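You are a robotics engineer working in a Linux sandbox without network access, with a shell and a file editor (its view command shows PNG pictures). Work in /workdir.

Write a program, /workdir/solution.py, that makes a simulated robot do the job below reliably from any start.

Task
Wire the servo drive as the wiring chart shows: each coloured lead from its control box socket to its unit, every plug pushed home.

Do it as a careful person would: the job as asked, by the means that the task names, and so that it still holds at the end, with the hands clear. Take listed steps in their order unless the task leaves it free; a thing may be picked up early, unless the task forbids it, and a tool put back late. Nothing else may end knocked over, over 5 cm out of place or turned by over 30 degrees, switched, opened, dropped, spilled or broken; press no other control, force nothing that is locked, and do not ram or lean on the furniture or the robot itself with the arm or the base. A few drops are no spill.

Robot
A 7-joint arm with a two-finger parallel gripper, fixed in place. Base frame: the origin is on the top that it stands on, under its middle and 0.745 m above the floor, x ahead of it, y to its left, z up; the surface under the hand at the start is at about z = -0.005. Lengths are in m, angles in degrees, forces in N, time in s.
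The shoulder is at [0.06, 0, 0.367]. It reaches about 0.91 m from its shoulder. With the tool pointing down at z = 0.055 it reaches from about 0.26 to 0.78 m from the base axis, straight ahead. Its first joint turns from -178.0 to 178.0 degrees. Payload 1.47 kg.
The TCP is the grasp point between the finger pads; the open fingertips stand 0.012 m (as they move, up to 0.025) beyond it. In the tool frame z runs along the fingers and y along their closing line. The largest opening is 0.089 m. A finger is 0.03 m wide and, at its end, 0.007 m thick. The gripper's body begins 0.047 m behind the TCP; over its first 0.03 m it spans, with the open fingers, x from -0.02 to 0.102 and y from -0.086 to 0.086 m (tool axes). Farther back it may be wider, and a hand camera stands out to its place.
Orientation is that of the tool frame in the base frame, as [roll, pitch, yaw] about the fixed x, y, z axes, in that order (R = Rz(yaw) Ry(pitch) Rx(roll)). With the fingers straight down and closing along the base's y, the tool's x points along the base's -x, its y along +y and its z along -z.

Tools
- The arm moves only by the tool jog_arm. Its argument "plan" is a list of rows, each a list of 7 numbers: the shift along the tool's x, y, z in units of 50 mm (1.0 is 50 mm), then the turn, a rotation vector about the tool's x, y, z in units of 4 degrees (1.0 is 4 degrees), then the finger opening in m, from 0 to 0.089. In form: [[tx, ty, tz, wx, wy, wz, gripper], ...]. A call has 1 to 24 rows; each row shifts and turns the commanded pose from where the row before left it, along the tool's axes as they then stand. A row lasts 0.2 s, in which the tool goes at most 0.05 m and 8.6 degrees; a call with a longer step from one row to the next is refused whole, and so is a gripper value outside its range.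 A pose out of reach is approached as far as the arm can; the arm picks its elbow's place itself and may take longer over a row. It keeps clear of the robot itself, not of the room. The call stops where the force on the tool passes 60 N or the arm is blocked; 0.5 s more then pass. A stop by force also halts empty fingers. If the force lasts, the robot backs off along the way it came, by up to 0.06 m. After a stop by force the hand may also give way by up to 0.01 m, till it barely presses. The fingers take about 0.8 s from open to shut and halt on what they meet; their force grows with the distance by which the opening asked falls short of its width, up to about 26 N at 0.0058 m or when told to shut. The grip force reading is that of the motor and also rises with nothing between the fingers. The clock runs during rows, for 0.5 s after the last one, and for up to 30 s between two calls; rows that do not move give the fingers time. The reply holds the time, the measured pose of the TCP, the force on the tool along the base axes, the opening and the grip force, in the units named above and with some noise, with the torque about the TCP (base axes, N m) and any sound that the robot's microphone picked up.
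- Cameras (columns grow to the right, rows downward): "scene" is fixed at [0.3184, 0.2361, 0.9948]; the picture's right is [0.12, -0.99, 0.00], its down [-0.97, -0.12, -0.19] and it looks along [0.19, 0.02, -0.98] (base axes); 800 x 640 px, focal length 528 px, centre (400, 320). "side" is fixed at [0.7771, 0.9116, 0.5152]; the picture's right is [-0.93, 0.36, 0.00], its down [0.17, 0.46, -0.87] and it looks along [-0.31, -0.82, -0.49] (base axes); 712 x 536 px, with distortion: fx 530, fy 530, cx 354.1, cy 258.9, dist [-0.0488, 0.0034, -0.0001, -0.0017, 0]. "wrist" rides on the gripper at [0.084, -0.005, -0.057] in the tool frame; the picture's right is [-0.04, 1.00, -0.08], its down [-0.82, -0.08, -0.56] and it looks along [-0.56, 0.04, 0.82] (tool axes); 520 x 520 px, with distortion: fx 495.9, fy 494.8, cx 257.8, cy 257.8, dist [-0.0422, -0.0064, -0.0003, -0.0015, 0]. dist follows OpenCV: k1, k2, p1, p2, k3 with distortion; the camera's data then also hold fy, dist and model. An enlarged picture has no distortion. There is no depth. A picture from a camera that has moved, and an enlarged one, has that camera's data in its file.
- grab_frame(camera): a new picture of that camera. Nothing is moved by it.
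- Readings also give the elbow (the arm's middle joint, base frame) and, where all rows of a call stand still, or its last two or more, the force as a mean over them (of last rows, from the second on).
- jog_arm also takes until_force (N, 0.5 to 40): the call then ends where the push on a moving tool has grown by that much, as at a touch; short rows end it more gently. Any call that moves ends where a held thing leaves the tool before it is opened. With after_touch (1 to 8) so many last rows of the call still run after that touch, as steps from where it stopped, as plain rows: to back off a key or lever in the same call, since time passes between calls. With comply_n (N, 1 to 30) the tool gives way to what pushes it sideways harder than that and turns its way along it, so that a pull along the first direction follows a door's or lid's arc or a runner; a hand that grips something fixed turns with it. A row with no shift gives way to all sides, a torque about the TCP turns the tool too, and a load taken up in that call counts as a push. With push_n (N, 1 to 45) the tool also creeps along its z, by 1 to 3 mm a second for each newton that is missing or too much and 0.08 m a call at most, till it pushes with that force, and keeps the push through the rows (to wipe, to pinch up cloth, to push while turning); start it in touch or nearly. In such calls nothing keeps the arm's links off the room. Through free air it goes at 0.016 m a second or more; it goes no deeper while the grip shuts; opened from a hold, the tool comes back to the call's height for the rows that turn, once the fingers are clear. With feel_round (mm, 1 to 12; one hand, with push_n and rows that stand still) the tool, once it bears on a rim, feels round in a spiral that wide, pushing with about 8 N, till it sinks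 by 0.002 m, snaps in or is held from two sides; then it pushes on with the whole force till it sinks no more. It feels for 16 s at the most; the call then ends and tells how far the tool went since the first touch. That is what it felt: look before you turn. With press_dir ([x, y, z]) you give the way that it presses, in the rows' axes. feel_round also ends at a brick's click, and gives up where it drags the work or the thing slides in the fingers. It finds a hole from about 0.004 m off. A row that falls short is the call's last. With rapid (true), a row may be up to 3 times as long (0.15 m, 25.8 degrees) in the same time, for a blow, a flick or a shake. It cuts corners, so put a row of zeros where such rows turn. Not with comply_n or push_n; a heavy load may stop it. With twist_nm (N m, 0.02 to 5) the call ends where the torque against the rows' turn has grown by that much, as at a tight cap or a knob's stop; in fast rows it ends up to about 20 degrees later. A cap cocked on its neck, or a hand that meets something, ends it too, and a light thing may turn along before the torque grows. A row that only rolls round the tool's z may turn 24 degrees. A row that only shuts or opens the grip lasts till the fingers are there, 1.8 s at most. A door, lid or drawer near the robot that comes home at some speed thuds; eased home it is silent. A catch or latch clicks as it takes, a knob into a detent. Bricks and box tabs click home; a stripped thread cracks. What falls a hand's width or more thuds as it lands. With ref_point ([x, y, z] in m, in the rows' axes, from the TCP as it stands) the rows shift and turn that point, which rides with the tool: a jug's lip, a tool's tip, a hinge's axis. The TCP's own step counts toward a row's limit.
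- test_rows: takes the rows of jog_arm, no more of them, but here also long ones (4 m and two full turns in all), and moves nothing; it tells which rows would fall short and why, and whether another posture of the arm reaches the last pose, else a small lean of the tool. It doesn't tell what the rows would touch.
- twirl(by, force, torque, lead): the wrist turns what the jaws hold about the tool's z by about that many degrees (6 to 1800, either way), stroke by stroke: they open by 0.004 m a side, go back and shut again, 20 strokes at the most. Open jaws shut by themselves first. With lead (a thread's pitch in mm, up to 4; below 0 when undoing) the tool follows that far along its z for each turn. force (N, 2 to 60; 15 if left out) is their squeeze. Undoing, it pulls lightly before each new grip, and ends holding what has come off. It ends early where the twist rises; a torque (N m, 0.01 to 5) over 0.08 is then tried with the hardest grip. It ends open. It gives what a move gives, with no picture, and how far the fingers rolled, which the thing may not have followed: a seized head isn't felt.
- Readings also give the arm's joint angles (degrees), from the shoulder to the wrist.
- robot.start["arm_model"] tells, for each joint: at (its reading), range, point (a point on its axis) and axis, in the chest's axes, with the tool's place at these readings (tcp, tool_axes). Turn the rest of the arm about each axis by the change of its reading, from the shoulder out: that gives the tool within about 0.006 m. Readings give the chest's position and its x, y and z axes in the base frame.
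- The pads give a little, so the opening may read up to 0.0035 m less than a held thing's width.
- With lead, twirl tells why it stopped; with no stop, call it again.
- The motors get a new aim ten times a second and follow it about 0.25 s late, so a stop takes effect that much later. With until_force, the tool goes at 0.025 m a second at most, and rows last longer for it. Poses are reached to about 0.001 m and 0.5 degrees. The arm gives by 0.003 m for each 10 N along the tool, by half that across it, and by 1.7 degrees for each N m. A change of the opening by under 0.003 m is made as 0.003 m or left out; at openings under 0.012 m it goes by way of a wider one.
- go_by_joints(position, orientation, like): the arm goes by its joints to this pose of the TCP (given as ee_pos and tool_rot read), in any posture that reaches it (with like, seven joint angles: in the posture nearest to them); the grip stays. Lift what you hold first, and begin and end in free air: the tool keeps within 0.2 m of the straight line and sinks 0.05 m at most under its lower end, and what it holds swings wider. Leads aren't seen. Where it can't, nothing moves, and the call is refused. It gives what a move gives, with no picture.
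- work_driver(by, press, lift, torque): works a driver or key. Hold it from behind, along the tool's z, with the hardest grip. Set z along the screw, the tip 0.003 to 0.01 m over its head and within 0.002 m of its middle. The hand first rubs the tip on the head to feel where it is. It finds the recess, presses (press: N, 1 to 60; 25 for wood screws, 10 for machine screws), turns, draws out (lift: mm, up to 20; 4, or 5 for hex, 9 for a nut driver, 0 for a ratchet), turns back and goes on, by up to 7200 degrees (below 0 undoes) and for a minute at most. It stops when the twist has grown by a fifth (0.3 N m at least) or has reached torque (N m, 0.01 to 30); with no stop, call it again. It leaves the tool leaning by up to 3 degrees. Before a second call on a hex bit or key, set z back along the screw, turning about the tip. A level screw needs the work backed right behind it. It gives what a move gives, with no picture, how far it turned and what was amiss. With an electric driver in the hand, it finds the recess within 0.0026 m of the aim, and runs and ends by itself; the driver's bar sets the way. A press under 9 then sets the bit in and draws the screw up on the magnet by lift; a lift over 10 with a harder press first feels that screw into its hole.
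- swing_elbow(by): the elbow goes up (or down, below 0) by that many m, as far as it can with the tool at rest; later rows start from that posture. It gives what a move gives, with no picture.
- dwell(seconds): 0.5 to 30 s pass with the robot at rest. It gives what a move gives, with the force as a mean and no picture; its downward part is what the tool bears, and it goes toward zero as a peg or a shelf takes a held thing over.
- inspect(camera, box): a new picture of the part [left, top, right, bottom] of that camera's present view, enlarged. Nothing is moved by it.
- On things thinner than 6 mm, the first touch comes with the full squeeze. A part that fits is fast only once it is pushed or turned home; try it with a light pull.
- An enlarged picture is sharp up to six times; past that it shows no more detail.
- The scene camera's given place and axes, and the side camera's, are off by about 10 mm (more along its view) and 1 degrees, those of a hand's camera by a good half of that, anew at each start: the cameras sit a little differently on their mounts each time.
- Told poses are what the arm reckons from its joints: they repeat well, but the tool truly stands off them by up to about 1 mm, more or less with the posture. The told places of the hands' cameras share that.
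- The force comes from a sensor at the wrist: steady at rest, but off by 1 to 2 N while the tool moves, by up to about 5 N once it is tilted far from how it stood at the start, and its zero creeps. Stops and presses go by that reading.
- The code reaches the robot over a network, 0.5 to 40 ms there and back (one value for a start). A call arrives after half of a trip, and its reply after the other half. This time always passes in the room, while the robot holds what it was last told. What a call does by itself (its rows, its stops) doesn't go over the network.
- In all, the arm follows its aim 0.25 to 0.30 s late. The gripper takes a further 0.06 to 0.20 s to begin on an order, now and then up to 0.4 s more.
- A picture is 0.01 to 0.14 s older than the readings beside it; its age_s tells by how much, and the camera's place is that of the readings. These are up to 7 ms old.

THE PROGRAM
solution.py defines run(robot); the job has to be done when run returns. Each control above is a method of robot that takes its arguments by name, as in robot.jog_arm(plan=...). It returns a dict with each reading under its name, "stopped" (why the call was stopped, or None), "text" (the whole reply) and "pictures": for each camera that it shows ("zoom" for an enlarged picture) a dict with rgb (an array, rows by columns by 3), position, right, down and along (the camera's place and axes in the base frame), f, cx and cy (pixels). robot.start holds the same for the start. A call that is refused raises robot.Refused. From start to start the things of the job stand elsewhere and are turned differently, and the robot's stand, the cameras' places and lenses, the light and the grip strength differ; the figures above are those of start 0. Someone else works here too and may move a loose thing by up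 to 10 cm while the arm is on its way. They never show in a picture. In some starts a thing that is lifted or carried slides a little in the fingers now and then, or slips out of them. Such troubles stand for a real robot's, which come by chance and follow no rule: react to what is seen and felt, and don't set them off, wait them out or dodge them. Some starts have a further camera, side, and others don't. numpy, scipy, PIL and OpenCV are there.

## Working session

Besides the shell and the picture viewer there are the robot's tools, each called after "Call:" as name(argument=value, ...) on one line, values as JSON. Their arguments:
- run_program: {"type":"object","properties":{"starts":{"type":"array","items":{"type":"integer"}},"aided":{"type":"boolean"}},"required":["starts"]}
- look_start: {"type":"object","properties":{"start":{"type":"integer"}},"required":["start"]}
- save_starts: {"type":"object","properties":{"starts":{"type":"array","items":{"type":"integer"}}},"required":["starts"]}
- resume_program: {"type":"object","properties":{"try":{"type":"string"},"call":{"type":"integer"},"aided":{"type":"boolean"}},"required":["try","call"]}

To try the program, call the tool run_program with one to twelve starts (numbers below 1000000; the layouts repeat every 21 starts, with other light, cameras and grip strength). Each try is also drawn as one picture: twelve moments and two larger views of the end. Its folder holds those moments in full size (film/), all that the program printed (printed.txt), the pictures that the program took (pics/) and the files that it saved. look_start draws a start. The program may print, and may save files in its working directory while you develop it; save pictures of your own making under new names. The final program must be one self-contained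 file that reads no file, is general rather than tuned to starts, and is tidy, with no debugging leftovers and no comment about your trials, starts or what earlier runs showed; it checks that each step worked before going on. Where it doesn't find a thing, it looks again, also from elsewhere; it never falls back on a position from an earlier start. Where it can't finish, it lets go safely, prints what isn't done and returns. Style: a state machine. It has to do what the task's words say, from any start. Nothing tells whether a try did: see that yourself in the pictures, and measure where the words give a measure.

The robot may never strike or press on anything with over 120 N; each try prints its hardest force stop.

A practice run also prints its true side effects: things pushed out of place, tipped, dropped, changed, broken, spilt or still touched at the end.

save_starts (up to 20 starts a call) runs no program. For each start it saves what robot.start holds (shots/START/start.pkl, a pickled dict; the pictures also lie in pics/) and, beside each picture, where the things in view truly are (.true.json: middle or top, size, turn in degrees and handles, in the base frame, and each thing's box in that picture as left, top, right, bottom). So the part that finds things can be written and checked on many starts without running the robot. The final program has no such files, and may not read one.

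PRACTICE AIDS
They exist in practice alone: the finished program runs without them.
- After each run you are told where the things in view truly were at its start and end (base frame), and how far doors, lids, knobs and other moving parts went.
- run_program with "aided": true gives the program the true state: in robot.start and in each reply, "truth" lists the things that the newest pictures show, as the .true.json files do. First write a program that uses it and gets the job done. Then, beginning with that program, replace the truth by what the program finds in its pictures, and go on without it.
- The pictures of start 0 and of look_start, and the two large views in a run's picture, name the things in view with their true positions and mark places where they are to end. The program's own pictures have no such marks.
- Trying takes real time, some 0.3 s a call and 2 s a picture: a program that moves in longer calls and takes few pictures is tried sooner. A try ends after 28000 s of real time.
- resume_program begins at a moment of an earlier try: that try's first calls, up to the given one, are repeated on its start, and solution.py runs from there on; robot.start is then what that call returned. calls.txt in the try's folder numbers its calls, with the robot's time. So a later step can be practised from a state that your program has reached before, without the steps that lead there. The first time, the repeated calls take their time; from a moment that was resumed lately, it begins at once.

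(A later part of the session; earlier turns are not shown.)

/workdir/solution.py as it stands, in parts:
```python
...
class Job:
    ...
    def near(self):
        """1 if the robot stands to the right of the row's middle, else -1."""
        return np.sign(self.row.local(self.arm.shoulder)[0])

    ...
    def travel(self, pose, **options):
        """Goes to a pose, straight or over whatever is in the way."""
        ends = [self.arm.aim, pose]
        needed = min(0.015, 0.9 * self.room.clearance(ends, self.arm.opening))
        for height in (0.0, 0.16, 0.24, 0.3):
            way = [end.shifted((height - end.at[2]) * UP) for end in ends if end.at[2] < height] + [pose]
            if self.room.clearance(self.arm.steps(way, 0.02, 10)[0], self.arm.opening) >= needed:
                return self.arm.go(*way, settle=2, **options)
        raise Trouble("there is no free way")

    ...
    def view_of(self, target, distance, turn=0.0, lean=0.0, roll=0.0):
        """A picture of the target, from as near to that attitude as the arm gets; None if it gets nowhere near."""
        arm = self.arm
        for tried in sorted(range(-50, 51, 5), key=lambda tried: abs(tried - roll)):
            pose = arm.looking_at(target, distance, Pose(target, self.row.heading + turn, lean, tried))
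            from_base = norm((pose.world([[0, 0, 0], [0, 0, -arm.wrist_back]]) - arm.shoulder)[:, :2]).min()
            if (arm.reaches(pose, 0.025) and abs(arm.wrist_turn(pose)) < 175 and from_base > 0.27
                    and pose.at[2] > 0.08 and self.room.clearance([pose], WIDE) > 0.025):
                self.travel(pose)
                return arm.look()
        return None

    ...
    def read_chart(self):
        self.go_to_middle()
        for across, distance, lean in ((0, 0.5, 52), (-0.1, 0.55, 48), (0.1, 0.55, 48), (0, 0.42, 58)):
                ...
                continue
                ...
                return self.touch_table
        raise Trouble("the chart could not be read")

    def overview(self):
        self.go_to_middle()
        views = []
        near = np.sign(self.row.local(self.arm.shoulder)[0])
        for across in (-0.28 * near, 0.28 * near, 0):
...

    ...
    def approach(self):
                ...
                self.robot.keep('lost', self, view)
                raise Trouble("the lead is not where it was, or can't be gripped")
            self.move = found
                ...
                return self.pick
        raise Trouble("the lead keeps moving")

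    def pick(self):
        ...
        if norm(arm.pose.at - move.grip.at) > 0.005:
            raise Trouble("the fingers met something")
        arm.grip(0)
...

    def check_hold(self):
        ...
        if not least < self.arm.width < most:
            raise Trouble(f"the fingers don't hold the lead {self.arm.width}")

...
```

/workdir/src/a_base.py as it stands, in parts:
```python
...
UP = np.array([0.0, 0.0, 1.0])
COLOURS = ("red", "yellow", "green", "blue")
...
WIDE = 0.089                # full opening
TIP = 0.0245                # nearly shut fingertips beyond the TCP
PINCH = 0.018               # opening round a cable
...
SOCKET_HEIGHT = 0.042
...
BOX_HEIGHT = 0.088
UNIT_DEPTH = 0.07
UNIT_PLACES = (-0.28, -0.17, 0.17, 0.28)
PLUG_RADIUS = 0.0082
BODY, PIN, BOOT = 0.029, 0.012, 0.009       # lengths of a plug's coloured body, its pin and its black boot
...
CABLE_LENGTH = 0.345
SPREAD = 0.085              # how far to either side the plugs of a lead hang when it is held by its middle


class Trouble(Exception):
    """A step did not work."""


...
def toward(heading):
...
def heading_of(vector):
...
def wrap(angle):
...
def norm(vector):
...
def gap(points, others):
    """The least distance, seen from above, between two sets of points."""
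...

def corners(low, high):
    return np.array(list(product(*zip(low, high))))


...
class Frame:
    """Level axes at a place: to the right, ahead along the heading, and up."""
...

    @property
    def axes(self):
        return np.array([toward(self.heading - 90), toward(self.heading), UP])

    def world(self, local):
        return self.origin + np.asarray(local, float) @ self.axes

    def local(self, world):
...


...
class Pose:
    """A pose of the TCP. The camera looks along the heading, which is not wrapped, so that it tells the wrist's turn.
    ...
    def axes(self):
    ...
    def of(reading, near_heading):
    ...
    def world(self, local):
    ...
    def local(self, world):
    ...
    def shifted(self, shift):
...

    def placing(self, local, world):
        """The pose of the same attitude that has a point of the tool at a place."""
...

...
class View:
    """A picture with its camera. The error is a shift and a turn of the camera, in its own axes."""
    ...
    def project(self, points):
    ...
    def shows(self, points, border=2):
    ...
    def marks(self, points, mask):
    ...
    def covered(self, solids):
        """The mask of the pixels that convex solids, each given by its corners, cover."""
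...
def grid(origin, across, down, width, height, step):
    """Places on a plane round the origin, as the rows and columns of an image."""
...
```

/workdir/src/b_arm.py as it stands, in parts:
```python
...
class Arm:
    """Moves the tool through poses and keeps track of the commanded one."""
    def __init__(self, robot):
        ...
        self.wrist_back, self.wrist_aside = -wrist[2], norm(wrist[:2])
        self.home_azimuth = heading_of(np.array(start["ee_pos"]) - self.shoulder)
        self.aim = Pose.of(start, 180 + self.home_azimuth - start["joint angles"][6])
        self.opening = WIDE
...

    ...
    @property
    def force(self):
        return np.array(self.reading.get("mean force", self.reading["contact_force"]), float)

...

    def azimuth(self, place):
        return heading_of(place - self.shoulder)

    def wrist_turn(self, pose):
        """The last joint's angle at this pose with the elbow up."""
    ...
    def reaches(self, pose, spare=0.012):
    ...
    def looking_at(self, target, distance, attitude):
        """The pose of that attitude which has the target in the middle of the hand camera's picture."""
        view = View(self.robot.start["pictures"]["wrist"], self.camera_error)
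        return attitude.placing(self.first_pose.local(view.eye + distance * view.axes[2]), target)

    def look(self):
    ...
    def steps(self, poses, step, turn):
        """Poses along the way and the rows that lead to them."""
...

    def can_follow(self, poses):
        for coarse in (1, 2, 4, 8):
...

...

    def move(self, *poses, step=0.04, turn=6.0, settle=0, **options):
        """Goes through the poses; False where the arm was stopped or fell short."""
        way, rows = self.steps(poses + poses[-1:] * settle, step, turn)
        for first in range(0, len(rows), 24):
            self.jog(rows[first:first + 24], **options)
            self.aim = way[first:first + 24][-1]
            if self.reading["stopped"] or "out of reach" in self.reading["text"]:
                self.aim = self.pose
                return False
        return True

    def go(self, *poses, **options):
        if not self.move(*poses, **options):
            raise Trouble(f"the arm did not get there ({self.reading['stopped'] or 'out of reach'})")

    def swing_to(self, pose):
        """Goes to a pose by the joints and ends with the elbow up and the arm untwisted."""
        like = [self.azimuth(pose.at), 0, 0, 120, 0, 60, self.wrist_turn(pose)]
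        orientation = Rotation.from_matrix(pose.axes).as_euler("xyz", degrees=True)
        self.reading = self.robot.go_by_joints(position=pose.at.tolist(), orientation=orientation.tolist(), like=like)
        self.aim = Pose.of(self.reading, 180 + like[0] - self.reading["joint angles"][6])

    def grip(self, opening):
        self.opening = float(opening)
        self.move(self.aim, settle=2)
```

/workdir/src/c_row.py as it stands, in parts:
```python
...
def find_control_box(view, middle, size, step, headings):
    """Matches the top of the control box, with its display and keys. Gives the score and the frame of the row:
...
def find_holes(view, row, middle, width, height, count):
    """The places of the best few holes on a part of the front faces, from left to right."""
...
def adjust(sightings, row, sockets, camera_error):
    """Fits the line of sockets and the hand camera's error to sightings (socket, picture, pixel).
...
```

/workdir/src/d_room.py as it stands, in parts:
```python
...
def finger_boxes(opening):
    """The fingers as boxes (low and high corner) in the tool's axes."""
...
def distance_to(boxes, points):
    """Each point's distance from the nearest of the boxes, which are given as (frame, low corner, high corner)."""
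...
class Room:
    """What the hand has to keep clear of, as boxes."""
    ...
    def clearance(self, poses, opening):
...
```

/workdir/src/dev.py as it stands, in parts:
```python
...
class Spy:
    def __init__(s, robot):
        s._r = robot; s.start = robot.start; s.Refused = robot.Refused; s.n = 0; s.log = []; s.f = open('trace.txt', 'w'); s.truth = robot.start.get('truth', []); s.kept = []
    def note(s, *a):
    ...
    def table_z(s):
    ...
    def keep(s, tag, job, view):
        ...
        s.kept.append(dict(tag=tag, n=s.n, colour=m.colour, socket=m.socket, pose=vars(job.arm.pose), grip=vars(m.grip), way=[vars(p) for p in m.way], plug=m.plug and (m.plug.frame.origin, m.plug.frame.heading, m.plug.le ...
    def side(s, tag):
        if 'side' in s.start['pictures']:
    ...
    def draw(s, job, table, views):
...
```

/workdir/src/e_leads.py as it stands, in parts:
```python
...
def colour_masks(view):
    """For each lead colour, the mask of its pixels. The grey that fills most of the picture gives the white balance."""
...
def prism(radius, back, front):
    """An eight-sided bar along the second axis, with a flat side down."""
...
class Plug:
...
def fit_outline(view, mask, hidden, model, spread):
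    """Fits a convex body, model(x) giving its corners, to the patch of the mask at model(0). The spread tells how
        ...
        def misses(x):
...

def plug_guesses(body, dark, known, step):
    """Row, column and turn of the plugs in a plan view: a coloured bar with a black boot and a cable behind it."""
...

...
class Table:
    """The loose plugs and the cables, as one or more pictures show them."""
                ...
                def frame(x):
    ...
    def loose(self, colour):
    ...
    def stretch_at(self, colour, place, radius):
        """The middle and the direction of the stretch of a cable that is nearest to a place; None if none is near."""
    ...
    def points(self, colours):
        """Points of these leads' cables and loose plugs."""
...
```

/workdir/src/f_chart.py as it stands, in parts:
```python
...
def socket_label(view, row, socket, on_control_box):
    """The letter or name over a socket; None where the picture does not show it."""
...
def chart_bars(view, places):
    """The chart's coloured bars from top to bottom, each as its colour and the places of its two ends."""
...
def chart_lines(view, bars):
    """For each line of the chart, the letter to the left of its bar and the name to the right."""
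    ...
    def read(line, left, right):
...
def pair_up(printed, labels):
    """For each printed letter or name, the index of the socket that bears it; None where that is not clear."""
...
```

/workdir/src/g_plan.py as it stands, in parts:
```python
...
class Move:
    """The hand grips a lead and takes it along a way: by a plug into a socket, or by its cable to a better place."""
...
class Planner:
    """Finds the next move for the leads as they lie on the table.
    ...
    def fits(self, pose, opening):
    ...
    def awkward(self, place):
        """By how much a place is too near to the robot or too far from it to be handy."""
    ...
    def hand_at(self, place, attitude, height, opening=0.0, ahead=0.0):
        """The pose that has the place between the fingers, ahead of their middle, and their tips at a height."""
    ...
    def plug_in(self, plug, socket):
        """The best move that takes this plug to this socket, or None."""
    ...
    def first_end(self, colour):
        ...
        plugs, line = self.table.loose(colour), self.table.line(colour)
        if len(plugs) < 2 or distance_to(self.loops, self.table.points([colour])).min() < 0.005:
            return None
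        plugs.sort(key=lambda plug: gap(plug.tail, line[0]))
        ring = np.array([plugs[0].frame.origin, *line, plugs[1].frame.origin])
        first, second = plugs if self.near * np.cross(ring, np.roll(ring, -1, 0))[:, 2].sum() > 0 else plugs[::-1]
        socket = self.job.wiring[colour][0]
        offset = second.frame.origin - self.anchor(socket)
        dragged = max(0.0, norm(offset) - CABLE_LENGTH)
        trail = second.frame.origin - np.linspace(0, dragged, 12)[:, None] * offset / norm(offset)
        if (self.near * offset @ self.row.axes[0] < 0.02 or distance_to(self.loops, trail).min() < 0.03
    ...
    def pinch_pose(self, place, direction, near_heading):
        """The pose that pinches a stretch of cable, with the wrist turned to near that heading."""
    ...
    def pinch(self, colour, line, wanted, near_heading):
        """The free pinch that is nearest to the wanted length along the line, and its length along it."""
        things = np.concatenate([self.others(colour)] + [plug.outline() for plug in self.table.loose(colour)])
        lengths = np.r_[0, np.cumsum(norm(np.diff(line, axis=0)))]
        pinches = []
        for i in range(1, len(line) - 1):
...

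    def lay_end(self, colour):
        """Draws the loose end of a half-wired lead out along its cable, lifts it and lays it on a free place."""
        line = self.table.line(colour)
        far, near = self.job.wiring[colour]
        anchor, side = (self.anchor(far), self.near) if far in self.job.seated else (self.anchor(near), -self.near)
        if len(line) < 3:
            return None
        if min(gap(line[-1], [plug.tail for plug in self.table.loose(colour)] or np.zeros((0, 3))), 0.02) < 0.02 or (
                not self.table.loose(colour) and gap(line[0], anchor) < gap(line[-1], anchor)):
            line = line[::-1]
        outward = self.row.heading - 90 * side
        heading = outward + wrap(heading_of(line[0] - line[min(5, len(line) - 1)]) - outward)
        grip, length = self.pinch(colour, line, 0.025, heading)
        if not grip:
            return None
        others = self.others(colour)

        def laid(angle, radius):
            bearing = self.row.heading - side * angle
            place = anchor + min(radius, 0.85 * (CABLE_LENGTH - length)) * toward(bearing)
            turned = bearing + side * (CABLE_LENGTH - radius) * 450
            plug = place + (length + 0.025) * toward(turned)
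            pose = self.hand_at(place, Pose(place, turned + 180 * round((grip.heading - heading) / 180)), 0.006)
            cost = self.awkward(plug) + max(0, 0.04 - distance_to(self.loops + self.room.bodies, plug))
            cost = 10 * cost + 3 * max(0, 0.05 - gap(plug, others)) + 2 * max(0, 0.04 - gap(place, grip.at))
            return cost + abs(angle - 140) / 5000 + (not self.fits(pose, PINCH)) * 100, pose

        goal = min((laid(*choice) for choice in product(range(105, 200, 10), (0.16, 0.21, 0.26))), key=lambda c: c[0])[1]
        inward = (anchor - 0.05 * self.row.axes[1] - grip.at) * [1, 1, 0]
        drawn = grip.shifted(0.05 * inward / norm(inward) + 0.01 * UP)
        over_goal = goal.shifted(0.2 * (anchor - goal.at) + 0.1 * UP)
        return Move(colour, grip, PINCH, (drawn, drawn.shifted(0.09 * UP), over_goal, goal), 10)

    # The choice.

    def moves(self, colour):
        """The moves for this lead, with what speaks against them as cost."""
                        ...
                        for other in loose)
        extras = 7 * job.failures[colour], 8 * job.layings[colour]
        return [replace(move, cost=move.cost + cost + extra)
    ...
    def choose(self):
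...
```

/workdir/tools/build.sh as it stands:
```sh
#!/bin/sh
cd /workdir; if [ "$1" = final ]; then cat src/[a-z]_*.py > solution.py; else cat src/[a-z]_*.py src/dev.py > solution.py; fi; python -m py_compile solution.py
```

```bash
cd /workdir && cp -r src src_v1 && python - <<'E'
import re
p='src/a_base.py'; s=open(p).read()
s=s.replace('TIP = 0.0245                # nearly','TIP = 0.025                 # nearly').replace('SPREAD = 0.085              #','SPREAD = 0.04               #').replace('PLUG_RADIUS = 0.0082','PLUG_RADIUS = 0.008')
open(p,'w').write(s)

p='src/b_arm.py'; s=open(p).read()
a=s.index('    def can_follow'); 
s=s[:a]+'''    def move(self, *poses, step=0.04, turn=6.0, settle=0, **options):
        """Goes through the poses; False where the arm was stopped or fell short."""
        way, rows = self.steps(poses + poses[-1:] * settle, step, turn)
        for first in range(0, len(rows), 24):
            self.reading = self.robot.jog_arm(plan=rows[first:first + 24], **options)
            self.sounds += str(self.reading.get("heard", ""))
            self.aim = way[first:first + 24][-1]
            if self.reading["stopped"] or "out of reach" in self.reading["text"]:
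                self.aim = self.pose
                return False
        return True

    def go(self, *poses, **options):
        if not self.move(*poses, **options):
            raise Trouble("the arm was stopped" if self.reading["stopped"] else "the arm fell short")

    def go_exactly(self, pose, **options):
        """Goes to a pose and then makes up for what the arm stays behind it."""
        self.go(pose, settle=2, **options)
        for _ in range(3):
            miss = pose.at - self.pose.at
            if 0.0006 < norm(miss) and norm(self.aim.at + miss - pose.at) < 0.004:
                self.go(self.aim.shifted(0.7 * miss), settle=2)

    def swing_to(self, pose):
        """Goes to a pose by the joints and ends with the elbow up and the arm untwisted."""
        like = [self.azimuth(pose.at), 0, 0, 120, 0, 60, self.wrist_turn(pose)]
        orientation = Rotation.from_matrix(pose.axes).as_euler("xyz", degrees=True)
        self.reading = self.robot.go_by_joints(position=pose.at.tolist(), orientation=orientation.tolist(), like=like)
        self.aim = Pose.of(self.reading, 180 + like[0] - self.reading["joint angles"][6])

    def grip(self, opening):
        self.opening = float(opening)
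        self.move(self.aim, settle=2)


'''
s=s.replace('''    def azimuth(self''','''    @property
    def twisted(self):
        angles = self.reading["joint angles"]
        return abs(angles[2]) > 45 or abs(angles[4]) > 60

    def azimuth(self''')
s=s.replace('''    def force(self):
        return np.array(self.reading.get("mean force", self.reading["contact_force"]), float)''','''    def load(self):
        """The force on the tool and the torque about the TCP."""
        return np.array([self.reading.get("mean force", self.reading["contact_force"]), self.reading["torque"]], float)''')
s=s.replace('''        self.home_azimuth = heading_of(np.array(start["ee_pos"]) - self.shoulder)
        self.aim = Pose.of(start, 180 + self.home_azimuth - start["joint angles"][6])''','''        self.aim = Pose.of(start, 180 + self.azimuth(start["ee_pos"]) - start["joint angles"][6])''')
open(p,'w').write(s)

p='src/e_leads.py'; s=open(p).read()
s=s.replace('''def plug_guesses(''','''def stand_off(view, hidden, colour, socket):
    """How far the plug of that colour stands off the socket, which is given as a frame; None if it is not in it."""
    def model(x):
        return socket.world(prism(PLUG_RADIUS + x[2], -BODY - x[3] - x[0], -x[0]) + [x[1], 0, 0])

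    fit = fit_outline(view, colour_masks(view)[colour] & ~hidden, hidden, model, np.array([0.01, 0.003, 0.0005, 0.001]))
    return fit[0][0] if fit and fit[1] < 0.002 else None


def plug_guesses(''')
open(p,'w').write(s)
E
cat > src/h_job.py <<'E'
# ----------------------------------------------------------------------------------------------------- the job

class Job:
    """The state machine. Each state is a method that returns the next state, or raises Trouble."""

    def __init__(self, robot):
        self.robot = robot
        self.arm = Arm(robot)
        self.row = self.room = self.move = None
        self.sockets = {}           # 0 to 3 on the control box and 4 to 7 on the units, each from the left
        self.labels = []
        self.wiring = {}            # for each colour its two sockets, the one that is farther from the robot first
        self.seated = {}            # for each socket with a plug in it, the move that put it there
        self.laid = None            # the colour of the lead that has just been laid out anew
        self.pluggings, self.layings, self.pushes = Counter(), Counter(), Counter()
        self.holding = False
        self.no_load = np.zeros((2, 3))
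        self.troubles = 0
        self.fresh_start = self.find_row

    @property
    def near(self):
        """1 if the robot stands to the right of the row's middle, else -1."""
        return np.sign(self.row.local(self.arm.shoulder)[0])

    def open_sockets(self, colour):
        return [socket for socket in self.wiring[colour] if socket not in self.seated]

    def socket_frame(self, socket):
        return Frame(self.sockets[socket], self.row.heading)

    def run(self):
        state = self.find_row
        while state:
            self.robot.note('STATE', state.__name__)
            try:
                state = state()
            except (Trouble, self.robot.Refused) as trouble:
                print(self.robot.n, end=' '); self.robot.note('TROUBLE', trouble); self.robot.side('trouble')
                print(f"{state.__name__}: {trouble}")
                self.troubles += 1
                state = self.recover if self.troubles <= MOST_TROUBLES else self.report

    # Getting about.

    def way_to(self, pose):
        """The way to a pose, straight or over whatever is between."""
        ends = [self.arm.aim, pose]
        needed = min(0.015, 0.9 * self.room.clearance(ends, self.arm.opening))
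        for height in (0.0, 0.16, 0.24, 0.3):
            way = [end.shifted((height - end.at[2]) * UP) for end in ends if end.at[2] < height] + [pose]
            if self.room.clearance(self.arm.steps(way, 0.02, 10)[0], self.arm.opening) >= needed:
                return way
        raise Trouble("there is no free way")

    def travel(self, pose):
        self.arm.go(*self.way_to(pose), settle=2)

    def go_to_middle(self):
        arm = self.arm
        arm.opening = WIDE
        middle = Pose(self.row.world([0, -0.17, 0.3]), self.row.heading)
        there = arm.move(*self.way_to(middle))
        if not there:
            arm.move(replace(arm.aim, at=middle.at))
        if arm.twisted or not there:
            arm.swing_to(middle)

    def view_of(self, target, distance, turn=0.0, lean=0.0, roll=0.0):
        """A picture of the target, from as near to that attitude as the arm gets; None if it gets nowhere near.
        After a trouble the things are seen from another distance."""
        arm = self.arm
        distance *= (1.0, 1.07, 0.94)[self.troubles % 3]
        for tried in sorted(range(-50, 51, 5), key=lambda tried: abs(tried - roll)):
            pose = arm.looking_at(target, distance, Pose(target, self.row.heading + turn, lean, tried))
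            if arm.reaches(pose, 0.032) and pose.at[2] > 0.08 and self.room.clearance([pose], WIDE) > 0.025:
                return arm.look() if arm.move(*self.way_to(pose), settle=2) else self.go_to_middle()
        return None

    def hand_mask(self, view):
        return view.covered([self.arm.pose.world(corners(*box)) for box in finger_boxes(self.arm.width - 0.004)[:6]])

    def overview(self):
        """Looks over the table. A plug that is no longer in its socket counts as loose again."""
        self.go_to_middle()
        views = [self.view_of(self.row.world([across * self.near, -0.2, 0]), 0.5, lean=-10) for across in ()]
        for across in (-0.28, 0.28, 0):
            view = self.view_of(self.row.world([across * self.near, -0.2, 0]), 0.5, lean=-10)
            if view:
                views.append((view, self.hand_mask(view)))
        if self.arm.twisted:
            self.go_to_middle()
        for view, hand in views:
            masks = colour_masks(view)
            for socket, move in list(self.seated.items()):
                body = grid(self.socket_frame(socket).world([0, -BODY / 2, 0]), *self.row.axes[:2], 0.008, 0.02, 0.002)
                if view.shows(body).all() and view.marks(body, masks[move.colour] | hand).mean() < 0.2:
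                    print('gone', move.colour, socket)
                    self.unseat(socket)
        table = Table(views, self.row, self.room, self.row.world([0, -0.2, 0]), 1.04, 0.56)
        self.robot.draw(self, table, views)
        return table

    def unseat(self, socket):
        del self.seated[socket], self.room.plugs[socket], self.pushes[socket]

    # States that find things.

    def find_row(self):
        """Finds the control box in the scene picture, with the arm drawn aside if need be, and then from close by."""
        arm = self.arm
        for swing in (0, 50, -100, None):
            view = View(self.robot.grab_frame(camera="scene")["pictures"]["scene"])
            middle = view.eye + view.axes[2] * (BOX_HEIGHT - view.eye[2]) / view.axes[2, 2]
            score, row = find_control_box(view, middle, 1.2, 0.004, range(0, 360, 4))
            if score > 0.7:
                break
            if swing is None:
                raise Trouble("the control box is not to be seen")
            drawn_in = arm.shoulder + 0.3 * toward(arm.azimuth(arm.aim.at) + swing) + 0.1 * UP
            arm.go(arm.aim.shifted((drawn_in - arm.aim.at) * UP), Pose(drawn_in, arm.aim.heading + swing))
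        azimuth = arm.azimuth(row.origin)
        self.row = row = Frame(row.origin, azimuth + (row.heading - azimuth) % 360)
        self.room = Room(row, UNIT_PLACES)
        middle, top = row.world([[0, -0.17, 0.3], [0, UNIT_DEPTH / 2, BOX_HEIGHT]])
        arm.go(arm.aim.shifted(min(0, -0.03 - row.local(arm.aim.at)[1]) * row.axes[1]))
        arm.move(Pose(middle, 180 + arm.azimuth(middle) - np.clip(arm.wrist_turn(arm.aim), -120, 120)))
        arm.swing_to(Pose(middle, row.heading))
        view = self.view_of(top, 0.33) or arm.look()
        score, self.row = find_control_box(view, top, 0.36, 0.0015, row.heading + np.arange(-6, 7))
        self.robot.note('row score', score)
        if score < 0.62:
            raise Trouble("the control box is not where it seemed to be")
        self.room = Room(self.row, UNIT_PLACES)
        return self.measure_sockets

    def measure_sockets(self):
        """Sights the holes from many sides and distances, which also gives the error of the hand camera."""
        arm, near = self.arm, self.near
        sightings, self.sockets, arm.camera_error = [], {}, np.zeros(6)

        def sight(numbers, across, width, height, aside, *viewpoint):
            middle, target = self.row.world([[across, 0, SOCKET_HEIGHT], [across + aside, 0, SOCKET_HEIGHT]])
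            view = self.view_of(target, *viewpoint)
            holes = dict(zip(numbers, find_holes(view, self.row, middle, width, height, len(numbers)) if view else []))
            if len(holes) == len(numbers):
                new = [(number, view.picture, view.project(hole)) for number, hole in holes.items()]
                *fit, misses = adjust(sightings + new, self.row, holes | self.sockets, arm.camera_error)
                self.robot.note('misses', misses.round(1))
                if misses.max() < 6:
                    self.row, self.sockets, arm.camera_error = fit
                    sightings.extend(new)

        for viewpoint in ((0, 0.26, 0, 25), (0, 0.2, 0, 25), (-0.08, 0.35, 0, 25), (0.08, 0.35, 0, 25),
                          (0, 0.26, 30, 15, -30), (0, 0.26, 30, 10, 30), (0, 0.26, -25, 15, 30), (0, 0.26, -25, 10, -30)):
            sight((0, 1, 2, 3), 0.0, 0.165, 0.03 if sightings else 0.04, *viewpoint)
        for side, numbers in ((-1, (4, 5)), (1, (6, 7))):
            self.go_to_middle()
            viewpoints = ((0.26, -25, 22), (0.3, -15, 5), (0.22, -15, 12)) if side == near else (
                (0.22, 0, 25), (0.26, 25, 25), (0.32, 10, 20))
            for distance, turn, lean in viewpoints:
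                sight(numbers, 0.227 * side, 0.19, 0.016, 0, distance, turn * near, lean)
        if any(sum(seen == number for seen, _, _ in sightings) < (5 if number < 4 else 2) for number in range(8)):
            raise Trouble("not all sockets were found")
        print('cal', (arm.camera_error * 1000).round(1), len(sightings), (self.row.local([self.sockets[n] for n in range(8)])[:, 0] * 1000).round(1))
        self.labels = [[] for _ in range(8)]
        for number, picture, _ in sightings:
            label = socket_label(View(picture, arm.camera_error), self.row, self.sockets[number], number < 4)
            if label is not None:
                self.labels[number].append(label)
        self.room = Room(self.row, [self.row.local(self.sockets[number])[0] for number in range(4, 8)])
        return self.read_chart

    def read_chart(self):
        """Matches the letters and names on the chart with those over the sockets."""
        self.go_to_middle()
        for across, distance, lean in ((0, 0.5, 52), (-0.1, 0.55, 48), (0.1, 0.55, 48), (0, 0.42, 58)):
            target = self.row.world([across, 0.16, 0.28])
            view = self.view_of(target, distance, lean=lean)
            bars = chart_bars(view, grid(target, self.row.axes[0], -UP, 0.8, 0.4, 0.001)) if view else []
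            if sorted(colour for colour, _ in bars) != sorted(COLOURS):
                continue
            letters, names = chart_lines(view, bars)
            outlets, units = pair_up(letters, self.labels[:4]), pair_up(names, self.labels[4:])
            if outlets is not None and units is not None:
                for (colour, _), *pair in zip(bars, outlets.tolist(), (units + 4).tolist()):
                    self.wiring[colour] = sorted(pair, key=lambda n: self.near * self.row.local(self.sockets[n])[0])
                self.robot.note(self.wiring)
                return self.touch_table
        raise Trouble("the chart could not be read")

    def touch_table(self):
        """Feels for the table's height on a free spot."""
        arm, things = self.arm, self.overview().points(COLOURS)
        spots = grid(self.row.world([0, -0.15, 0]), *self.row.axes[:2], 0.24, 0.2, 0.02).reshape(-1, 3)
        spot = max(spots, key=lambda spot: min(gap(spot, things), 0.06) - 0.05 * gap(spot, self.row.origin))
        pose = Pose(spot + TIP * UP, self.row.heading)
        arm.opening = 0.02
        self.travel(pose.shifted(0.02 * UP))
        missed = arm.move(pose.shifted(-0.012 * UP), step=0.001, until_force=3)
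        self.room.table = arm.pose.at[2] - TIP
        self.robot.note('table', self.room.table, self.row.origin[2], self.robot.table_z())
        arm.go(pose.shifted(0.1 * UP))
        if missed or abs(self.room.table - spot[2]) > 0.005:
            raise Trouble("the table is not where it seemed to be")
        self.fresh_start = self.survey
        return self.survey

    # States that handle the leads.

    def survey(self):
        if len(self.seated) == 8:
            return self.review
        self.move = move = Planner(self, self.overview()).choose()
        if not move:
            raise Trouble("no lead is seen that can be gripped")
        self.robot.note('MOVE', move.colour, move.socket)
        (self.pluggings if move.plug else self.layings)[move.colour] += 1
        self.troubles += self.layings[move.colour] > 2
        return self.approach if self.troubles < MOST_TROUBLES else self.report

    def approach(self):
        """Looks at the lead from close over it and sets the grip right."""
        for _ in range(3):
            move = self.move
            self.arm.opening = 0.06
            self.travel(move.grip.backed(0.075))
            view = self.arm.look()
            table = Table([(view, self.hand_mask(view))], self.row, self.room, move.grip.at, 0.24, 0.24)
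            self.move = Planner(self, table).refine(move)
            if not self.move:
                self.move = move; self.robot.keep('lost', self, view)
                raise Trouble("the lead is not where it was, or can't be gripped")
            if gap(self.move.grip.at, move.grip.at) < 0.008:
                return self.pick
        raise Trouble("the lead keeps moving")

    def pick(self):
        arm, move = self.arm, self.move
        arm.opening = move.opening
        arm.go(move.grip.backed(0.05), settle=4)
        arm.move(move.grip.backed(0.001), step=0.004, until_force=4)
        if norm(arm.pose.at - move.grip.at) > 0.006:
            self.robot.keep('met', self, arm.look())
            raise Trouble("the fingers met something")
        arm.go_exactly(move.grip)
        arm.grip(0)
        self.robot.keep('gripped', self, arm.look())
        self.check_hold()
        return self.carry if move.plug else self.lay_out

    def check_hold(self):
        least, most = (0.012, 0.0185) if self.move.plug else (0.0008, 0.0055)
        self.holding = least < self.arm.width < most
        if not self.holding:
            raise Trouble(f"the fingers don't hold the lead {self.arm.width}")

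    def tow(self, *poses):
        """Takes the held lead as near to each pose as the arm gets, and stops where it catches."""
        for pose in poses:
            self.arm.move(pose, step=0.02, until_force=TOW)
            self.check_hold()
            if self.arm.reading["stopped"]:
                raise Trouble("the lead has caught on something")

    def lay_out(self):
        self.tow(*self.move.way)
        if self.arm.aim.at[2] > self.move.way[-1].at[2] + 0.01:
            raise Trouble("the arm fell short")
        self.laid, self.pluggings[self.move.colour] = self.move.colour, 0
        self.let_go()
        return self.survey

    def carry(self):
        """Takes the plug to its socket, allowing for where it has come to sit between the fingers."""
        arm, move = self.arm, self.move
        middle = np.r_[move.plug.frame.origin[:2], self.room.table + arm.width / 2]
        front = arm.pose.local(middle + move.plug.length / 2 * toward(arm.pose.heading)) * [1, 0, 1]
        home = move.way[0].placing(front, self.sockets[move.socket])
        self.move = replace(move, way=(home,))
        before = home.shifted(-(PIN + 0.008) * self.row.axes[1])
        self.tow(arm.aim.backed(0.085), before.backed(0.045), before)
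        self.robot.keep('carried', self, arm.look())
        return self.find_hole

    def short_of_home(self):
        return (self.move.way[0].at - self.arm.pose.at) @ self.row.axes[1]

    def press(self, push):
        """One step toward pushing the plug with that force, giving way to what pushes or tilts its pin."""
        arm, home = self.arm, self.move.way[0]
        right, ahead, _ = self.row.axes
        pin = home.local(self.sockets[self.move.socket] + 0.7 * PIN * ahead)
        force, torque = arm.load - self.no_load
        tilt = 7.0 * (torque - np.cross(arm.pose.axes @ pin, force))
        error = force + push * ahead
        attitude = replace(arm.aim, heading=np.clip(arm.aim.heading + tilt[2], home.heading - 6, home.heading + 6),
                           lean=np.clip(arm.aim.lean + tilt @ right, home.lean - 4, home.lean + 10))
        shift = 0.00025 * (error + (error @ ahead) * ahead)
        arm.go(attitude.placing(pin, arm.aim.world(pin) + shift), step=0.002, settle=3)
        self.robot.pressed(self, push, pin)
        if arm.width < 0.002:
            raise Trouble("the plug has left the fingers")

    def find_hole(self):
        """Tries the pin at the socket's place and then round it, till it goes in."""
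        arm, home = self.arm, self.move.way[0]
        right, ahead, _ = self.row.axes
        arm.sounds = ""
        for across, up, _ in [np.zeros(3)] + [0.003 * toward(angle) for angle in (90, 270, 30, 150, 330, 210)]:
            target = home.shifted(across * right + up * UP)
            arm.go_exactly(target.shifted(-(PIN + 0.008) * ahead), step=0.004)
            self.no_load = arm.load
            arm.move(target, step=0.002, until_force=3)
            arm.move(arm.aim, settle=2)
            touch = self.short_of_home()
            for push in (6, 9, 12, 14, 14):
                self.press(push)
                if self.short_of_home() < max(touch - 0.0025, PIN / 2):
                    return self.push_home
            print('not in', self.robot.n, self.move.colour, self.move.socket, round(touch, 4))
            arm.go(arm.pose.shifted(-0.005 * ahead), step=0.003)
            self.check_hold()
        raise Trouble("the pin does not find the hole")

    def push(self, most):
        """Pushes harder and harder till the plug snaps in, and eases off again."""
        for push in [*range(16, most + 1, 4), most]:
            if "snap" not in self.arm.sounds:
                self.press(push)
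        self.arm.go(self.arm.pose, step=0.002, settle=2)
        self.press(2)
        self.press(0)
        self.robot.inserted(self)

    def push_home(self):
        move = self.move
        self.seated[move.socket] = move
        self.room.plugs[move.socket] = (self.socket_frame(move.socket), (-PLUG_RADIUS, -BODY - BOOT, -PLUG_RADIUS),
                                        (PLUG_RADIUS, 0, PLUG_RADIUS))
        self.holding = False
        self.push(self.robot.most(self))
        self.let_go()
        return self.check_plug

    def look_at_plug(self):
        """How far the plug of the present move stands off its socket."""
        move = self.move
        self.arm.opening = 0.06
        self.travel(move.way[0].backed(0.075))
        view = self.arm.look()
        off = stand_off(view, self.hand_mask(view), move.colour, self.socket_frame(move.socket))
        self.robot.keep('seated', self, view); self.robot.note('OFF', move.colour, move.socket, off)
        if off is None:
            self.unseat(move.socket)
            raise Trouble(f"the {move.colour} plug is not in its socket")
        return off

    def check_plug(self):
        move = self.move
        if self.look_at_plug() > (2 * HOME if "snap" in self.arm.sounds else HOME):
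            return self.push_again
        self.laid, self.pluggings[move.colour], self.layings[move.colour] = None, 0, 0
        return self.survey

    def push_again(self):
        """Pushes a plug that is not home from behind, with the fingers round its boot."""
        arm, move = self.arm, self.move
        self.pushes[move.socket] += 1
        self.troubles += 1
        print('push again', self.robot.n, move.colour, move.socket)
        if self.pushes[move.socket] > 2:
            return self.pull_out
        behind = move.way[0].shifted(-(self.look_at_plug() + 0.026) * self.row.axes[1])
        arm.opening = 0.024
        arm.go(behind.backed(0.045), settle=4)
        arm.go_exactly(behind, step=0.004, until_force=TOW)
        arm.grip(0.0105)
        arm.sounds, self.no_load = "", arm.load
        arm.move(behind.shifted(0.015 * self.row.axes[1]), step=0.002, until_force=3)
        arm.move(arm.aim, settle=2)
        self.robot.keep('behind', self, arm.look())
        self.press(8)
        self.push(44)
        arm.go(arm.aim.shifted(-0.004 * self.row.axes[1]))
        self.let_go()
        return self.check_plug

    def pull_out(self):
        """Grips a plug that does not go home, so that it is drawn out and laid down for a new try."""
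        arm, move = self.arm, self.move
        grip = move.way[0].shifted(-self.look_at_plug() * self.row.axes[1])
        arm.opening = 0.024
        arm.go(grip.backed(0.045), settle=4)
        arm.go_exactly(grip, step=0.004, until_force=TOW)
        arm.grip(0)
        self.check_hold()
        self.unseat(move.socket)
        raise Trouble(f"the {move.colour} plug does not go home")

    def let_go(self):
        self.holding = False
        self.arm.grip(max(0.024, self.arm.opening))
        self.arm.go(self.arm.aim.backed(0.06), step=0.02, until_force=5)

    # States that end, or begin anew.

    def recover(self):
        """Lays a held lead back where it was taken and gets the hand clear."""
        arm, move = self.arm, self.move
        arm.move(arm.pose, step=0.002)
        if self.holding:
            if move.plug and norm(arm.aim.at - move.way[0].at) < 2 * PIN:
                arm.move(arm.aim.shifted((self.short_of_home() - 2 * PIN) * self.row.axes[1]), step=0.003)
            rise = max(0.0, move.grip.at[2] + 0.085 - arm.aim.at[2]) * (gap(arm.aim.at, move.grip.at) > 0.03)
            way = (arm.aim.backed(rise), move.grip.backed(0.085))[:2 * bool(move.plug and rise)]
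            if not arm.move(*way, move.grip.backed(0.003), step=0.02, until_force=TOW):
                arm.move(arm.aim.backed(move.grip.at[2] + 0.006 - arm.aim.at[2]), step=0.004, until_force=TOW)
        if self.holding or arm.aim.at[2] < 0.12:
            self.let_go()
        if self.troubles >= MOST_TROUBLES and self.wiring:
            self.go_to_middle()
        return self.fresh_start if self.troubles < MOST_TROUBLES else self.report

    def review(self):
        """Looks at every plug once more, from close by."""
        for self.move in list(self.seated.values()):
            self.go_to_middle()
            if self.look_at_plug() > HOME:
                return self.push_again
        self.go_to_middle()
        return self.report

    def report(self):
        undone = [colour for colour in COLOURS if colour not in self.wiring or self.open_sockets(colour)]
        print(f"Not done: {', '.join(undone)} not wired." if undone else "All four leads are wired.")


def run(robot):
    Job(robot).run()
E
python - <<'E'
p='/workdir/src/a_base.py'; s=open(p).read()
s=s.replace('''    def placing(self''','''    def backed(self, distance):
        return self.shifted(-distance * self.axes[:, 2])

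    def placing(self''')
s=s.replace('''

class Trouble''','''
TOW = 4.0                   # the most that a lead is pulled with, which leaves its other plug in its socket
HOME = 0.002                # a plug that is seen to stand off its socket by more is not home
MOST_TROUBLES = 12


class Trouble''',1)
open(p,'w').write(s)
p='/workdir/src/h_job.py'; s=open(p).read()
s=s.replace('''        views = [self.view_of(self.row.world([across * self.near, -0.2, 0]), 0.5, lean=-10) for across in ()]
''','''        views = []
''')
open(p,'w').write(s)
p='/workdir/src/dev.py'; s=open(p).read()
s=s.replace('''    def side(s''','''    def most(s, job):
        return 32
    def pressed(s, job, push, pin):
        arm, home, A = job.arm, job.move.way[0], job.row.axes
        f, t = arm.load - job.no_load
        m = t - np.cross(arm.pose.axes @ pin, f)
        s.presses.append((push, *((arm.pose.world(pin) - home.world(pin)) @ A.T * 1000).round(1), *(f @ A.T).round(1), *(m @ A.T)[[0, 2]].round(2), round(arm.pose.lean - home.lean, 1), round(arm.pose.heading - home.heading, 1), arm.width * 1000))
    def inserted(s, job):
        s.note('INSERT', s.n, job.move.colour, job.move.socket, 'roll', job.move.way[0].roll, 'first', np.array(s.presses[0][1:4]), 'end', np.array(s.presses[-1])[[1, 2, 3, 9, 10]], 'max', -min(p[5] for p in s.presses), job.arm.sounds)
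        s.note(np.array(s.presses)); s.presses = []
        if 'snap' not in job.arm.sounds: print('no snap', s.n, job.move.colour, job.move.socket)
    def side(s''').replace("s.kept = []","s.kept = []; s.presses = []")
open(p,'w').write(s)
E
```

```text
(no output)
```

```bash
cd /workdir && python - <<'E'
p='src/g_plan.py'; s=open(p).read()
s=s.replace('''        if len(plugs) < 2 or distance_to(self.loops, self.table.points([colour])).min() < 0.005:
            return None
        plugs.sort(key=lambda plug: gap(plug.tail, line[0]))
''','''        if len(plugs) < 2 or distance_to(self.loops, self.table.points([colour])).min() < 0.005:
            return None
        plugs.sort(key=lambda plug: gap(plug.tail, line[0]))
        bend = wrap(np.diff([heading_of(step) for step in np.diff(line, axis=0)])).sum()
        curled = abs(bend) > 320 or lengths_along(line)[-1] < 0.8 * CABLE_LENGTH or gap(plugs[1].tail, line[-1]) > 0.05
        self.job.robot.note('U', colour, round(bend), lengths_along(line)[-1].round(3), gap(plugs[1].tail, line[-1]).round(3))
        if curled and not self.job.layings[colour]:
            return None
''')
s=s.replace('''        lengths = np.r_[0, np.cumsum(norm(np.diff(line, axis=0)))]
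''','''        lengths = lengths_along(line)
        wanted += (0.0, 0.025, -0.025, 0.05, 0.09)[self.job.layings[colour] % 5]
''').replace('''"""The free pinch that is nearest to the wanted length along the line, and its length along it."""''','''"""A free pinch near the wanted length along the line, elsewhere at each try, and its length along it."""''')
a=s.index('    def lay_end'); b=s.index('    # The choice.')
s=s[:a]+'''    def lay_end(self, colour):
        """Draws the loose end of a half-wired lead out along its cable, lifts it and lays it on a free place."""
        line, others = self.table.line(colour), self.others(colour)
        if len(line) < 3:
            return None
        far, near = self.job.wiring[colour]
        anchor, side = (self.anchor(far), self.near) if far in self.job.seated else (self.anchor(near), -self.near)
        tails = [plug.tail for plug in self.table.loose(colour)]
        line = min(line, line[::-1], key=lambda line: gap(line[0], tails) if tails else gap(line[-1], anchor))
        outward = self.row.heading - 90 * side
        heading = outward + wrap(heading_of(line[0] - line[:6][-1]) - outward)
        grip, length = self.pinch(colour, line, 0.025, heading)
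        if not grip:
            return None

        def laid(angle, radius):
            """The cost and the pose for laying the end in that direction and at that distance from the anchor."""
            bearing = self.row.heading - side * angle
            place = anchor + min(radius, 0.85 * (CABLE_LENGTH - length)) * toward(bearing)
            turned = bearing + side * (CABLE_LENGTH - radius) * 450
            plug = place + (length + 0.025) * toward(turned)
            pose = self.hand_at(place, Pose(place, turned + 180 * round((grip.heading - heading) / 180)), 0.006)
            blocked = self.awkward(plug) + max(0, 0.04 - distance_to(self.loops + self.room.bodies, plug))
            crowded = max(0, 0.05 - gap(plug, others)) + max(0, 0.04 - gap(place, grip.at))
            return 100 * (not self.fits(pose, PINCH)) + 10 * blocked + 3 * crowded + abs(angle - 140) / 5000, pose

        choices = [laid(angle, radius) for angle in range(105, 200, 10) for radius in (0.16, 0.21, 0.26)]
        goal = min(choices, key=lambda choice: choice[0])[1]
        inward = toward(heading_of(anchor - 0.05 * self.row.axes[1] - grip.at))
        drawn = grip.shifted(0.05 * inward + 0.01 * UP)
        if not self.fits(drawn, PINCH):
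            drawn = grip.backed(0.01)
        over_goal = goal.shifted(0.2 * (anchor - goal.at) + 0.1 * UP)
        return Move(colour, grip, PINCH, (drawn, drawn.backed(0.09), over_goal, goal), 10)

'''+s[b:]
s=s.replace("7 * job.failures[colour]","7 * job.pluggings[colour]")
s=s.rstrip()+'''

    def refine(self, move):
        """The move with its grip set by a close look at the table; None where the lead is no longer there."""
        if move.plug:
            plugs = [plug for plug in self.table.loose(move.colour) if gap(plug.tail, move.plug.tail) < 0.02]
            return self.plug_in(plugs[0], move.socket) if plugs else None
        stretch = self.table.stretch_at(move.colour, move.grip.at, 0.02)
        grip = stretch and self.pinch_pose(*stretch, move.grip.heading)
        return replace(move, grip=grip) if grip and self.fits(grip, PINCH) else None


'''
open(p,'w').write(s)
p='src/a_base.py'; s=open(p).read()
s=s.replace('''def corners(''','''def lengths_along(line):
    return np.r_[0, np.cumsum(norm(np.diff(line, axis=0)))]


def corners(''')
open(p,'w').write(s)
p='src/dev.py'; s=open(p).read()
s=s.replace("        return 32","        return 12 if len(job.seated) in (2, 3) else 32")
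open(p,'w').write(s)
E
tools/build.sh
```

```text
(no output)
```

Call:
run_program(starts=[2,4,6,10], aided=true)

```text
start 2: the program ran to its end; ended at 976 s after 510 calls; force stops 0; side effects: none; picture: runs/014_start2/film.png
truly, at the start (base frame, m): red lead middle [0.111, -0.509, 0.0]; red plug middle [0.212, -0.413, 0.004], turned -61.0 degrees; red plug middle [0.211, -0.582, 0.004], turned -97.0 degrees; blue lead middle [0.212, -0.15, -0.001]; blue plug middle [0.345, -0.123, 0.004], turned -119.0 degrees; blue plug middle [0.268, -0.249, 0.004], turned -92.0 degrees; green lead middle [0.187, -0.409, -0.001]; green plug middle [0.302, -0.387, 0.004], turned -106.0 degrees; green plug middle [0.276, -0.434, 0.004], turned -71.0 degrees; yellow lead middle [0.047, -0.637, -0.001]; yellow plug middle [0.164, -0.61, 0.004], turned -103.0 degrees; yellow plug middle [0.13, -0.72, 0.004], turned -120.0 degrees
truly, at the end (base frame, m): red lead middle [0.248, -0.281, 0.022]; red plug middle [0.349, -0.178, 0.04], turned -94.0 degrees; red plug middle [0.331, -0.396, 0.041], turned -95.0 degrees; blue lead middle [0.231, -0.357, 0.017]; blue plug middle [0.334, -0.292, 0.041], turned -94.0 degrees; blue plug middle [0.327, -0.439, 0.04], turned -95.0 degrees; green lead middle [0.232, -0.608, 0.029]; green plug middle [0.324, -0.482, 0.041], turned -96.0 degrees; green plug middle [0.302, -0.745, 0.041], turned -95.0 degrees; yellow lead middle [0.215, -0.577, 0.018]; yellow plug middle [0.32, -0.526, 0.04], turned -96.0 degrees; yellow plug middle [0.312, -0.631, 0.04], turned -95.0 degrees; wiring chart middle [0.549, -0.45, 0.212], turned -95.0 degrees
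cal [-7.2  6.2 -9.1 -1.3  5.   7.4] 42 [ -65.1  -21.7   21.7   65.1 -284.7 -170.2  170.4  285.3]
no snap 115 blue 5
no snap 173 red 0
push again 177 red 0
All four leads are wired.

start 4: the program ran to its end; ended at 1411 s after 746 calls; force stops 0; side effects: none; picture: runs/014_start4/film.png
truly, at the start (base frame, m): red lead middle [0.315, 0.063, -0.005]; red plug middle [0.427, 0.106, -0.001], turned -99.0 degrees; red plug middle [0.406, -0.014, 0.0], turned -99.0 degrees; blue lead middle [0.505, 0.397, -0.006]; blue plug middle [0.602, 0.319, -0.001], turned -157.0 degrees; blue plug middle [0.521, 0.314, -0.001], turned -114.0 degrees; green lead middle [0.487, 0.181, -0.006]; green plug middle [0.611, 0.217, -0.001], turned -99.0 degrees; green plug middle [0.564, 0.123, -0.001], turned -76.0 degrees; yellow lead middle [0.287, -0.006, -0.005]; yellow plug middle [0.388, -0.07, -0.001], turned -152.0 degrees; yellow plug middle [0.282, -0.125, -0.001], turned -153.0 degrees
truly, at the end (base frame, m): red lead middle [0.584, 0.213, 0.018]; red plug middle [0.726, 0.234, 0.034], turned -132.0 degrees; red plug middle [0.575, 0.069, 0.033], turned -132.0 degrees; blue lead middle [0.528, 0.164, 0.012]; blue plug middle [0.648, 0.149, 0.033], turned -132.0 degrees; blue plug middle [0.547, 0.039, 0.034], turned -133.0 degrees; green lead middle [0.371, -0.037, 0.014]; green plug middle [0.519, 0.009, 0.033], turned -133.0 degrees; yellow lead middle [0.38, 0.008, 0.018]; yellow plug middle [0.417, -0.1, 0.034], turned 48.0 degrees; yellow plug middle [0.491, -0.02, 0.033], turned 47.0 degrees; wiring chart middle [0.703, -0.075, 0.202], turned -135.0 degrees
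cal [ 4.1  1.6  3.3  9.8 -0.8  1.8] 44 [ -61.7  -20.6   20.5   61.7 -284.8 -170.   170.6  285.9]
no snap 145 blue 1
push again 149 blue 1
no snap 171 blue 1
push again 176 blue 1
no snap 259 green 2
push again 263 green 2
no snap 286 green 2
push again 291 green 2
387 pick: the arm was stopped
403 pick: the arm was stopped
417 approach: the arm was stopped
not in 615 yellow 6 0.0126
not in 624 yellow 6 0.0126
not in 634 yellow 6 0.0126
not in 643 yellow 6 0.0124
not in 655 yellow 6 0.0124
not in 664 yellow 6 0.0125
not in 676 yellow 6 0.0125
677 find_hole: the pin does not find the hole
All four leads are wired.

start 6: the program ran to its end; ended at 1057 s after 563 calls; force stops 0; side effects: none; picture: runs/014_start6/film.png
truly, at the start (base frame, m): red lead middle [0.486, -0.396, -0.004]; red plug middle [0.507, -0.29, 0.0], turned -43.0 degrees; red plug middle [0.593, -0.338, 0.0], turned -36.0 degrees; blue lead middle [0.349, -0.091, -0.005]; blue plug middle [0.404, 0.004, 0.0], turned -77.0 degrees; blue plug middle [0.475, -0.095, 0.0], turned -51.0 degrees; green lead middle [0.557, -0.239, -0.001]; green plug middle [0.517, -0.186, 0.0], turned -48.0 degrees; green plug middle [0.599, -0.225, 0.0], turned -27.0 degrees; yellow lead middle [0.558, -0.448, -0.005]; yellow plug middle [0.533, -0.317, 0.0], turned -19.0 degrees; yellow plug middle [0.68, -0.4, 0.0], turned -37.0 degrees; wiring chart middle [0.657, 0.047, 0.184], turned -45.0 degrees
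truly, at the end (base frame, m): red lead middle [0.371, -0.077, 0.019]; red plug middle [0.366, 0.066, 0.036], turned -50.0 degrees; red plug middle [0.513, -0.1, 0.035], turned -49.0 degrees; blue lead middle [0.414, -0.143, 0.013]; blue plug middle [0.439, -0.024, 0.035], turned -49.0 degrees; blue plug middle [0.541, -0.132, 0.035], turned -49.0 degrees; green lead middle [0.622, -0.263, 0.029]; green plug middle [0.743, -0.361, 0.035], turned -51.0 degrees; green plug middle [0.568, -0.165, 0.035], turned 132.0 degrees; yellow lead middle [0.558, -0.305, 0.014]; yellow plug middle [0.597, -0.195, 0.036], turned -50.0 degrees; yellow plug middle [0.667, -0.275, 0.035], turned -49.0 degrees; wiring chart middle [0.657, 0.047, 0.184], turned -45.0 degrees
cal [ 5.1 -2.6  2.6 -6.7 -4.7  0.1] 42 [ -63.5  -21.2   21.2   63.5 -284.8 -170.2  169.9  285. ]
no snap 117 blue 5
no snap 178 red 0
push again 182 red 0
305 lay_out: the lead has caught on something
327 carry: the lead has caught on something
366 push_home: the arm was stopped
389 lay_out: the lead has caught on something
469 approach: the lead is not where it was, or can't be gripped
All four leads are wired.

start 10: the program ran to its end; ended at 1289 s after 616 calls; force stops 0; side effects: none; picture: runs/014_start10/film.png
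truly, at the start (base frame, m): red lead middle [0.672, 0.214, 0.001]; red plug middle [0.609, 0.317, 0.007], turned 2.0 degrees; red plug middle [0.728, 0.321, 0.007], turned 2.0 degrees; blue lead middle [0.306, 0.077, 0.001]; blue plug middle [0.183, 0.103, 0.007], turned 44.0 degrees; blue plug middle [0.292, 0.207, 0.007], turned 40.0 degrees; green lead middle [0.464, 0.126, 0.001]; green plug middle [0.392, 0.21, 0.007], turned 12.0 degrees; green plug middle [0.472, 0.242, 0.007], turned 14.0 degrees; yellow lead middle [0.804, -0.005, 0.001]; yellow plug middle [0.686, 0.048, 0.007], turned 50.0 degrees; yellow plug middle [0.838, 0.127, 0.007], turned 9.0 degrees; wiring chart middle [0.535, 0.482, 0.202], turned -2.0 degrees; binding reel middle [0.069, 0.558, 0.011], turned -12.0 degrees
truly, at the end (base frame, m): red lead middle [0.353, 0.186, 0.012]; red plug middle [0.251, 0.276, 0.008], turned 17.0 degrees; red plug middle [0.432, 0.293, 0.043], turned -4.0 degrees; blue lead middle [0.395, 0.193, 0.02]; blue plug middle [0.327, 0.296, 0.043], turned -5.0 degrees; blue plug middle [0.476, 0.29, 0.043], turned -4.0 degrees; green lead middle [0.645, 0.198, 0.026]; green plug middle [0.519, 0.288, 0.043], turned -4.0 degrees; green plug middle [0.782, 0.27, 0.043], turned -4.0 degrees; yellow lead middle [0.82, -0.038, 0.001]; yellow plug middle [0.675, -0.103, 0.007], turned 100.0 degrees; yellow plug middle [0.838, 0.127, 0.007], turned 9.0 degrees; wiring chart middle [0.535, 0.482, 0.202], turned -2.0 degrees
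cal [ 1.2 -2.9 -0.2 10.8  1.8  1.7] 44 [ -65.8  -22.    21.9   65.8 -284.6 -169.7  170.3  285.1]
no snap 147 blue 5
no snap 207 green 7
push again 211 green 7
235 push_again: the arm was stopped
291 lay_out: the lead has caught on something
not in 396 red 0 0.0123
432 find_hole: the arm fell short
459 find_hole: the arm fell short
509 find_hole: the arm fell short
536 find_hole: the arm fell short
561 find_hole: the arm fell short
610 find_hole: the arm fell short
Not done: red, yellow not wired.
```

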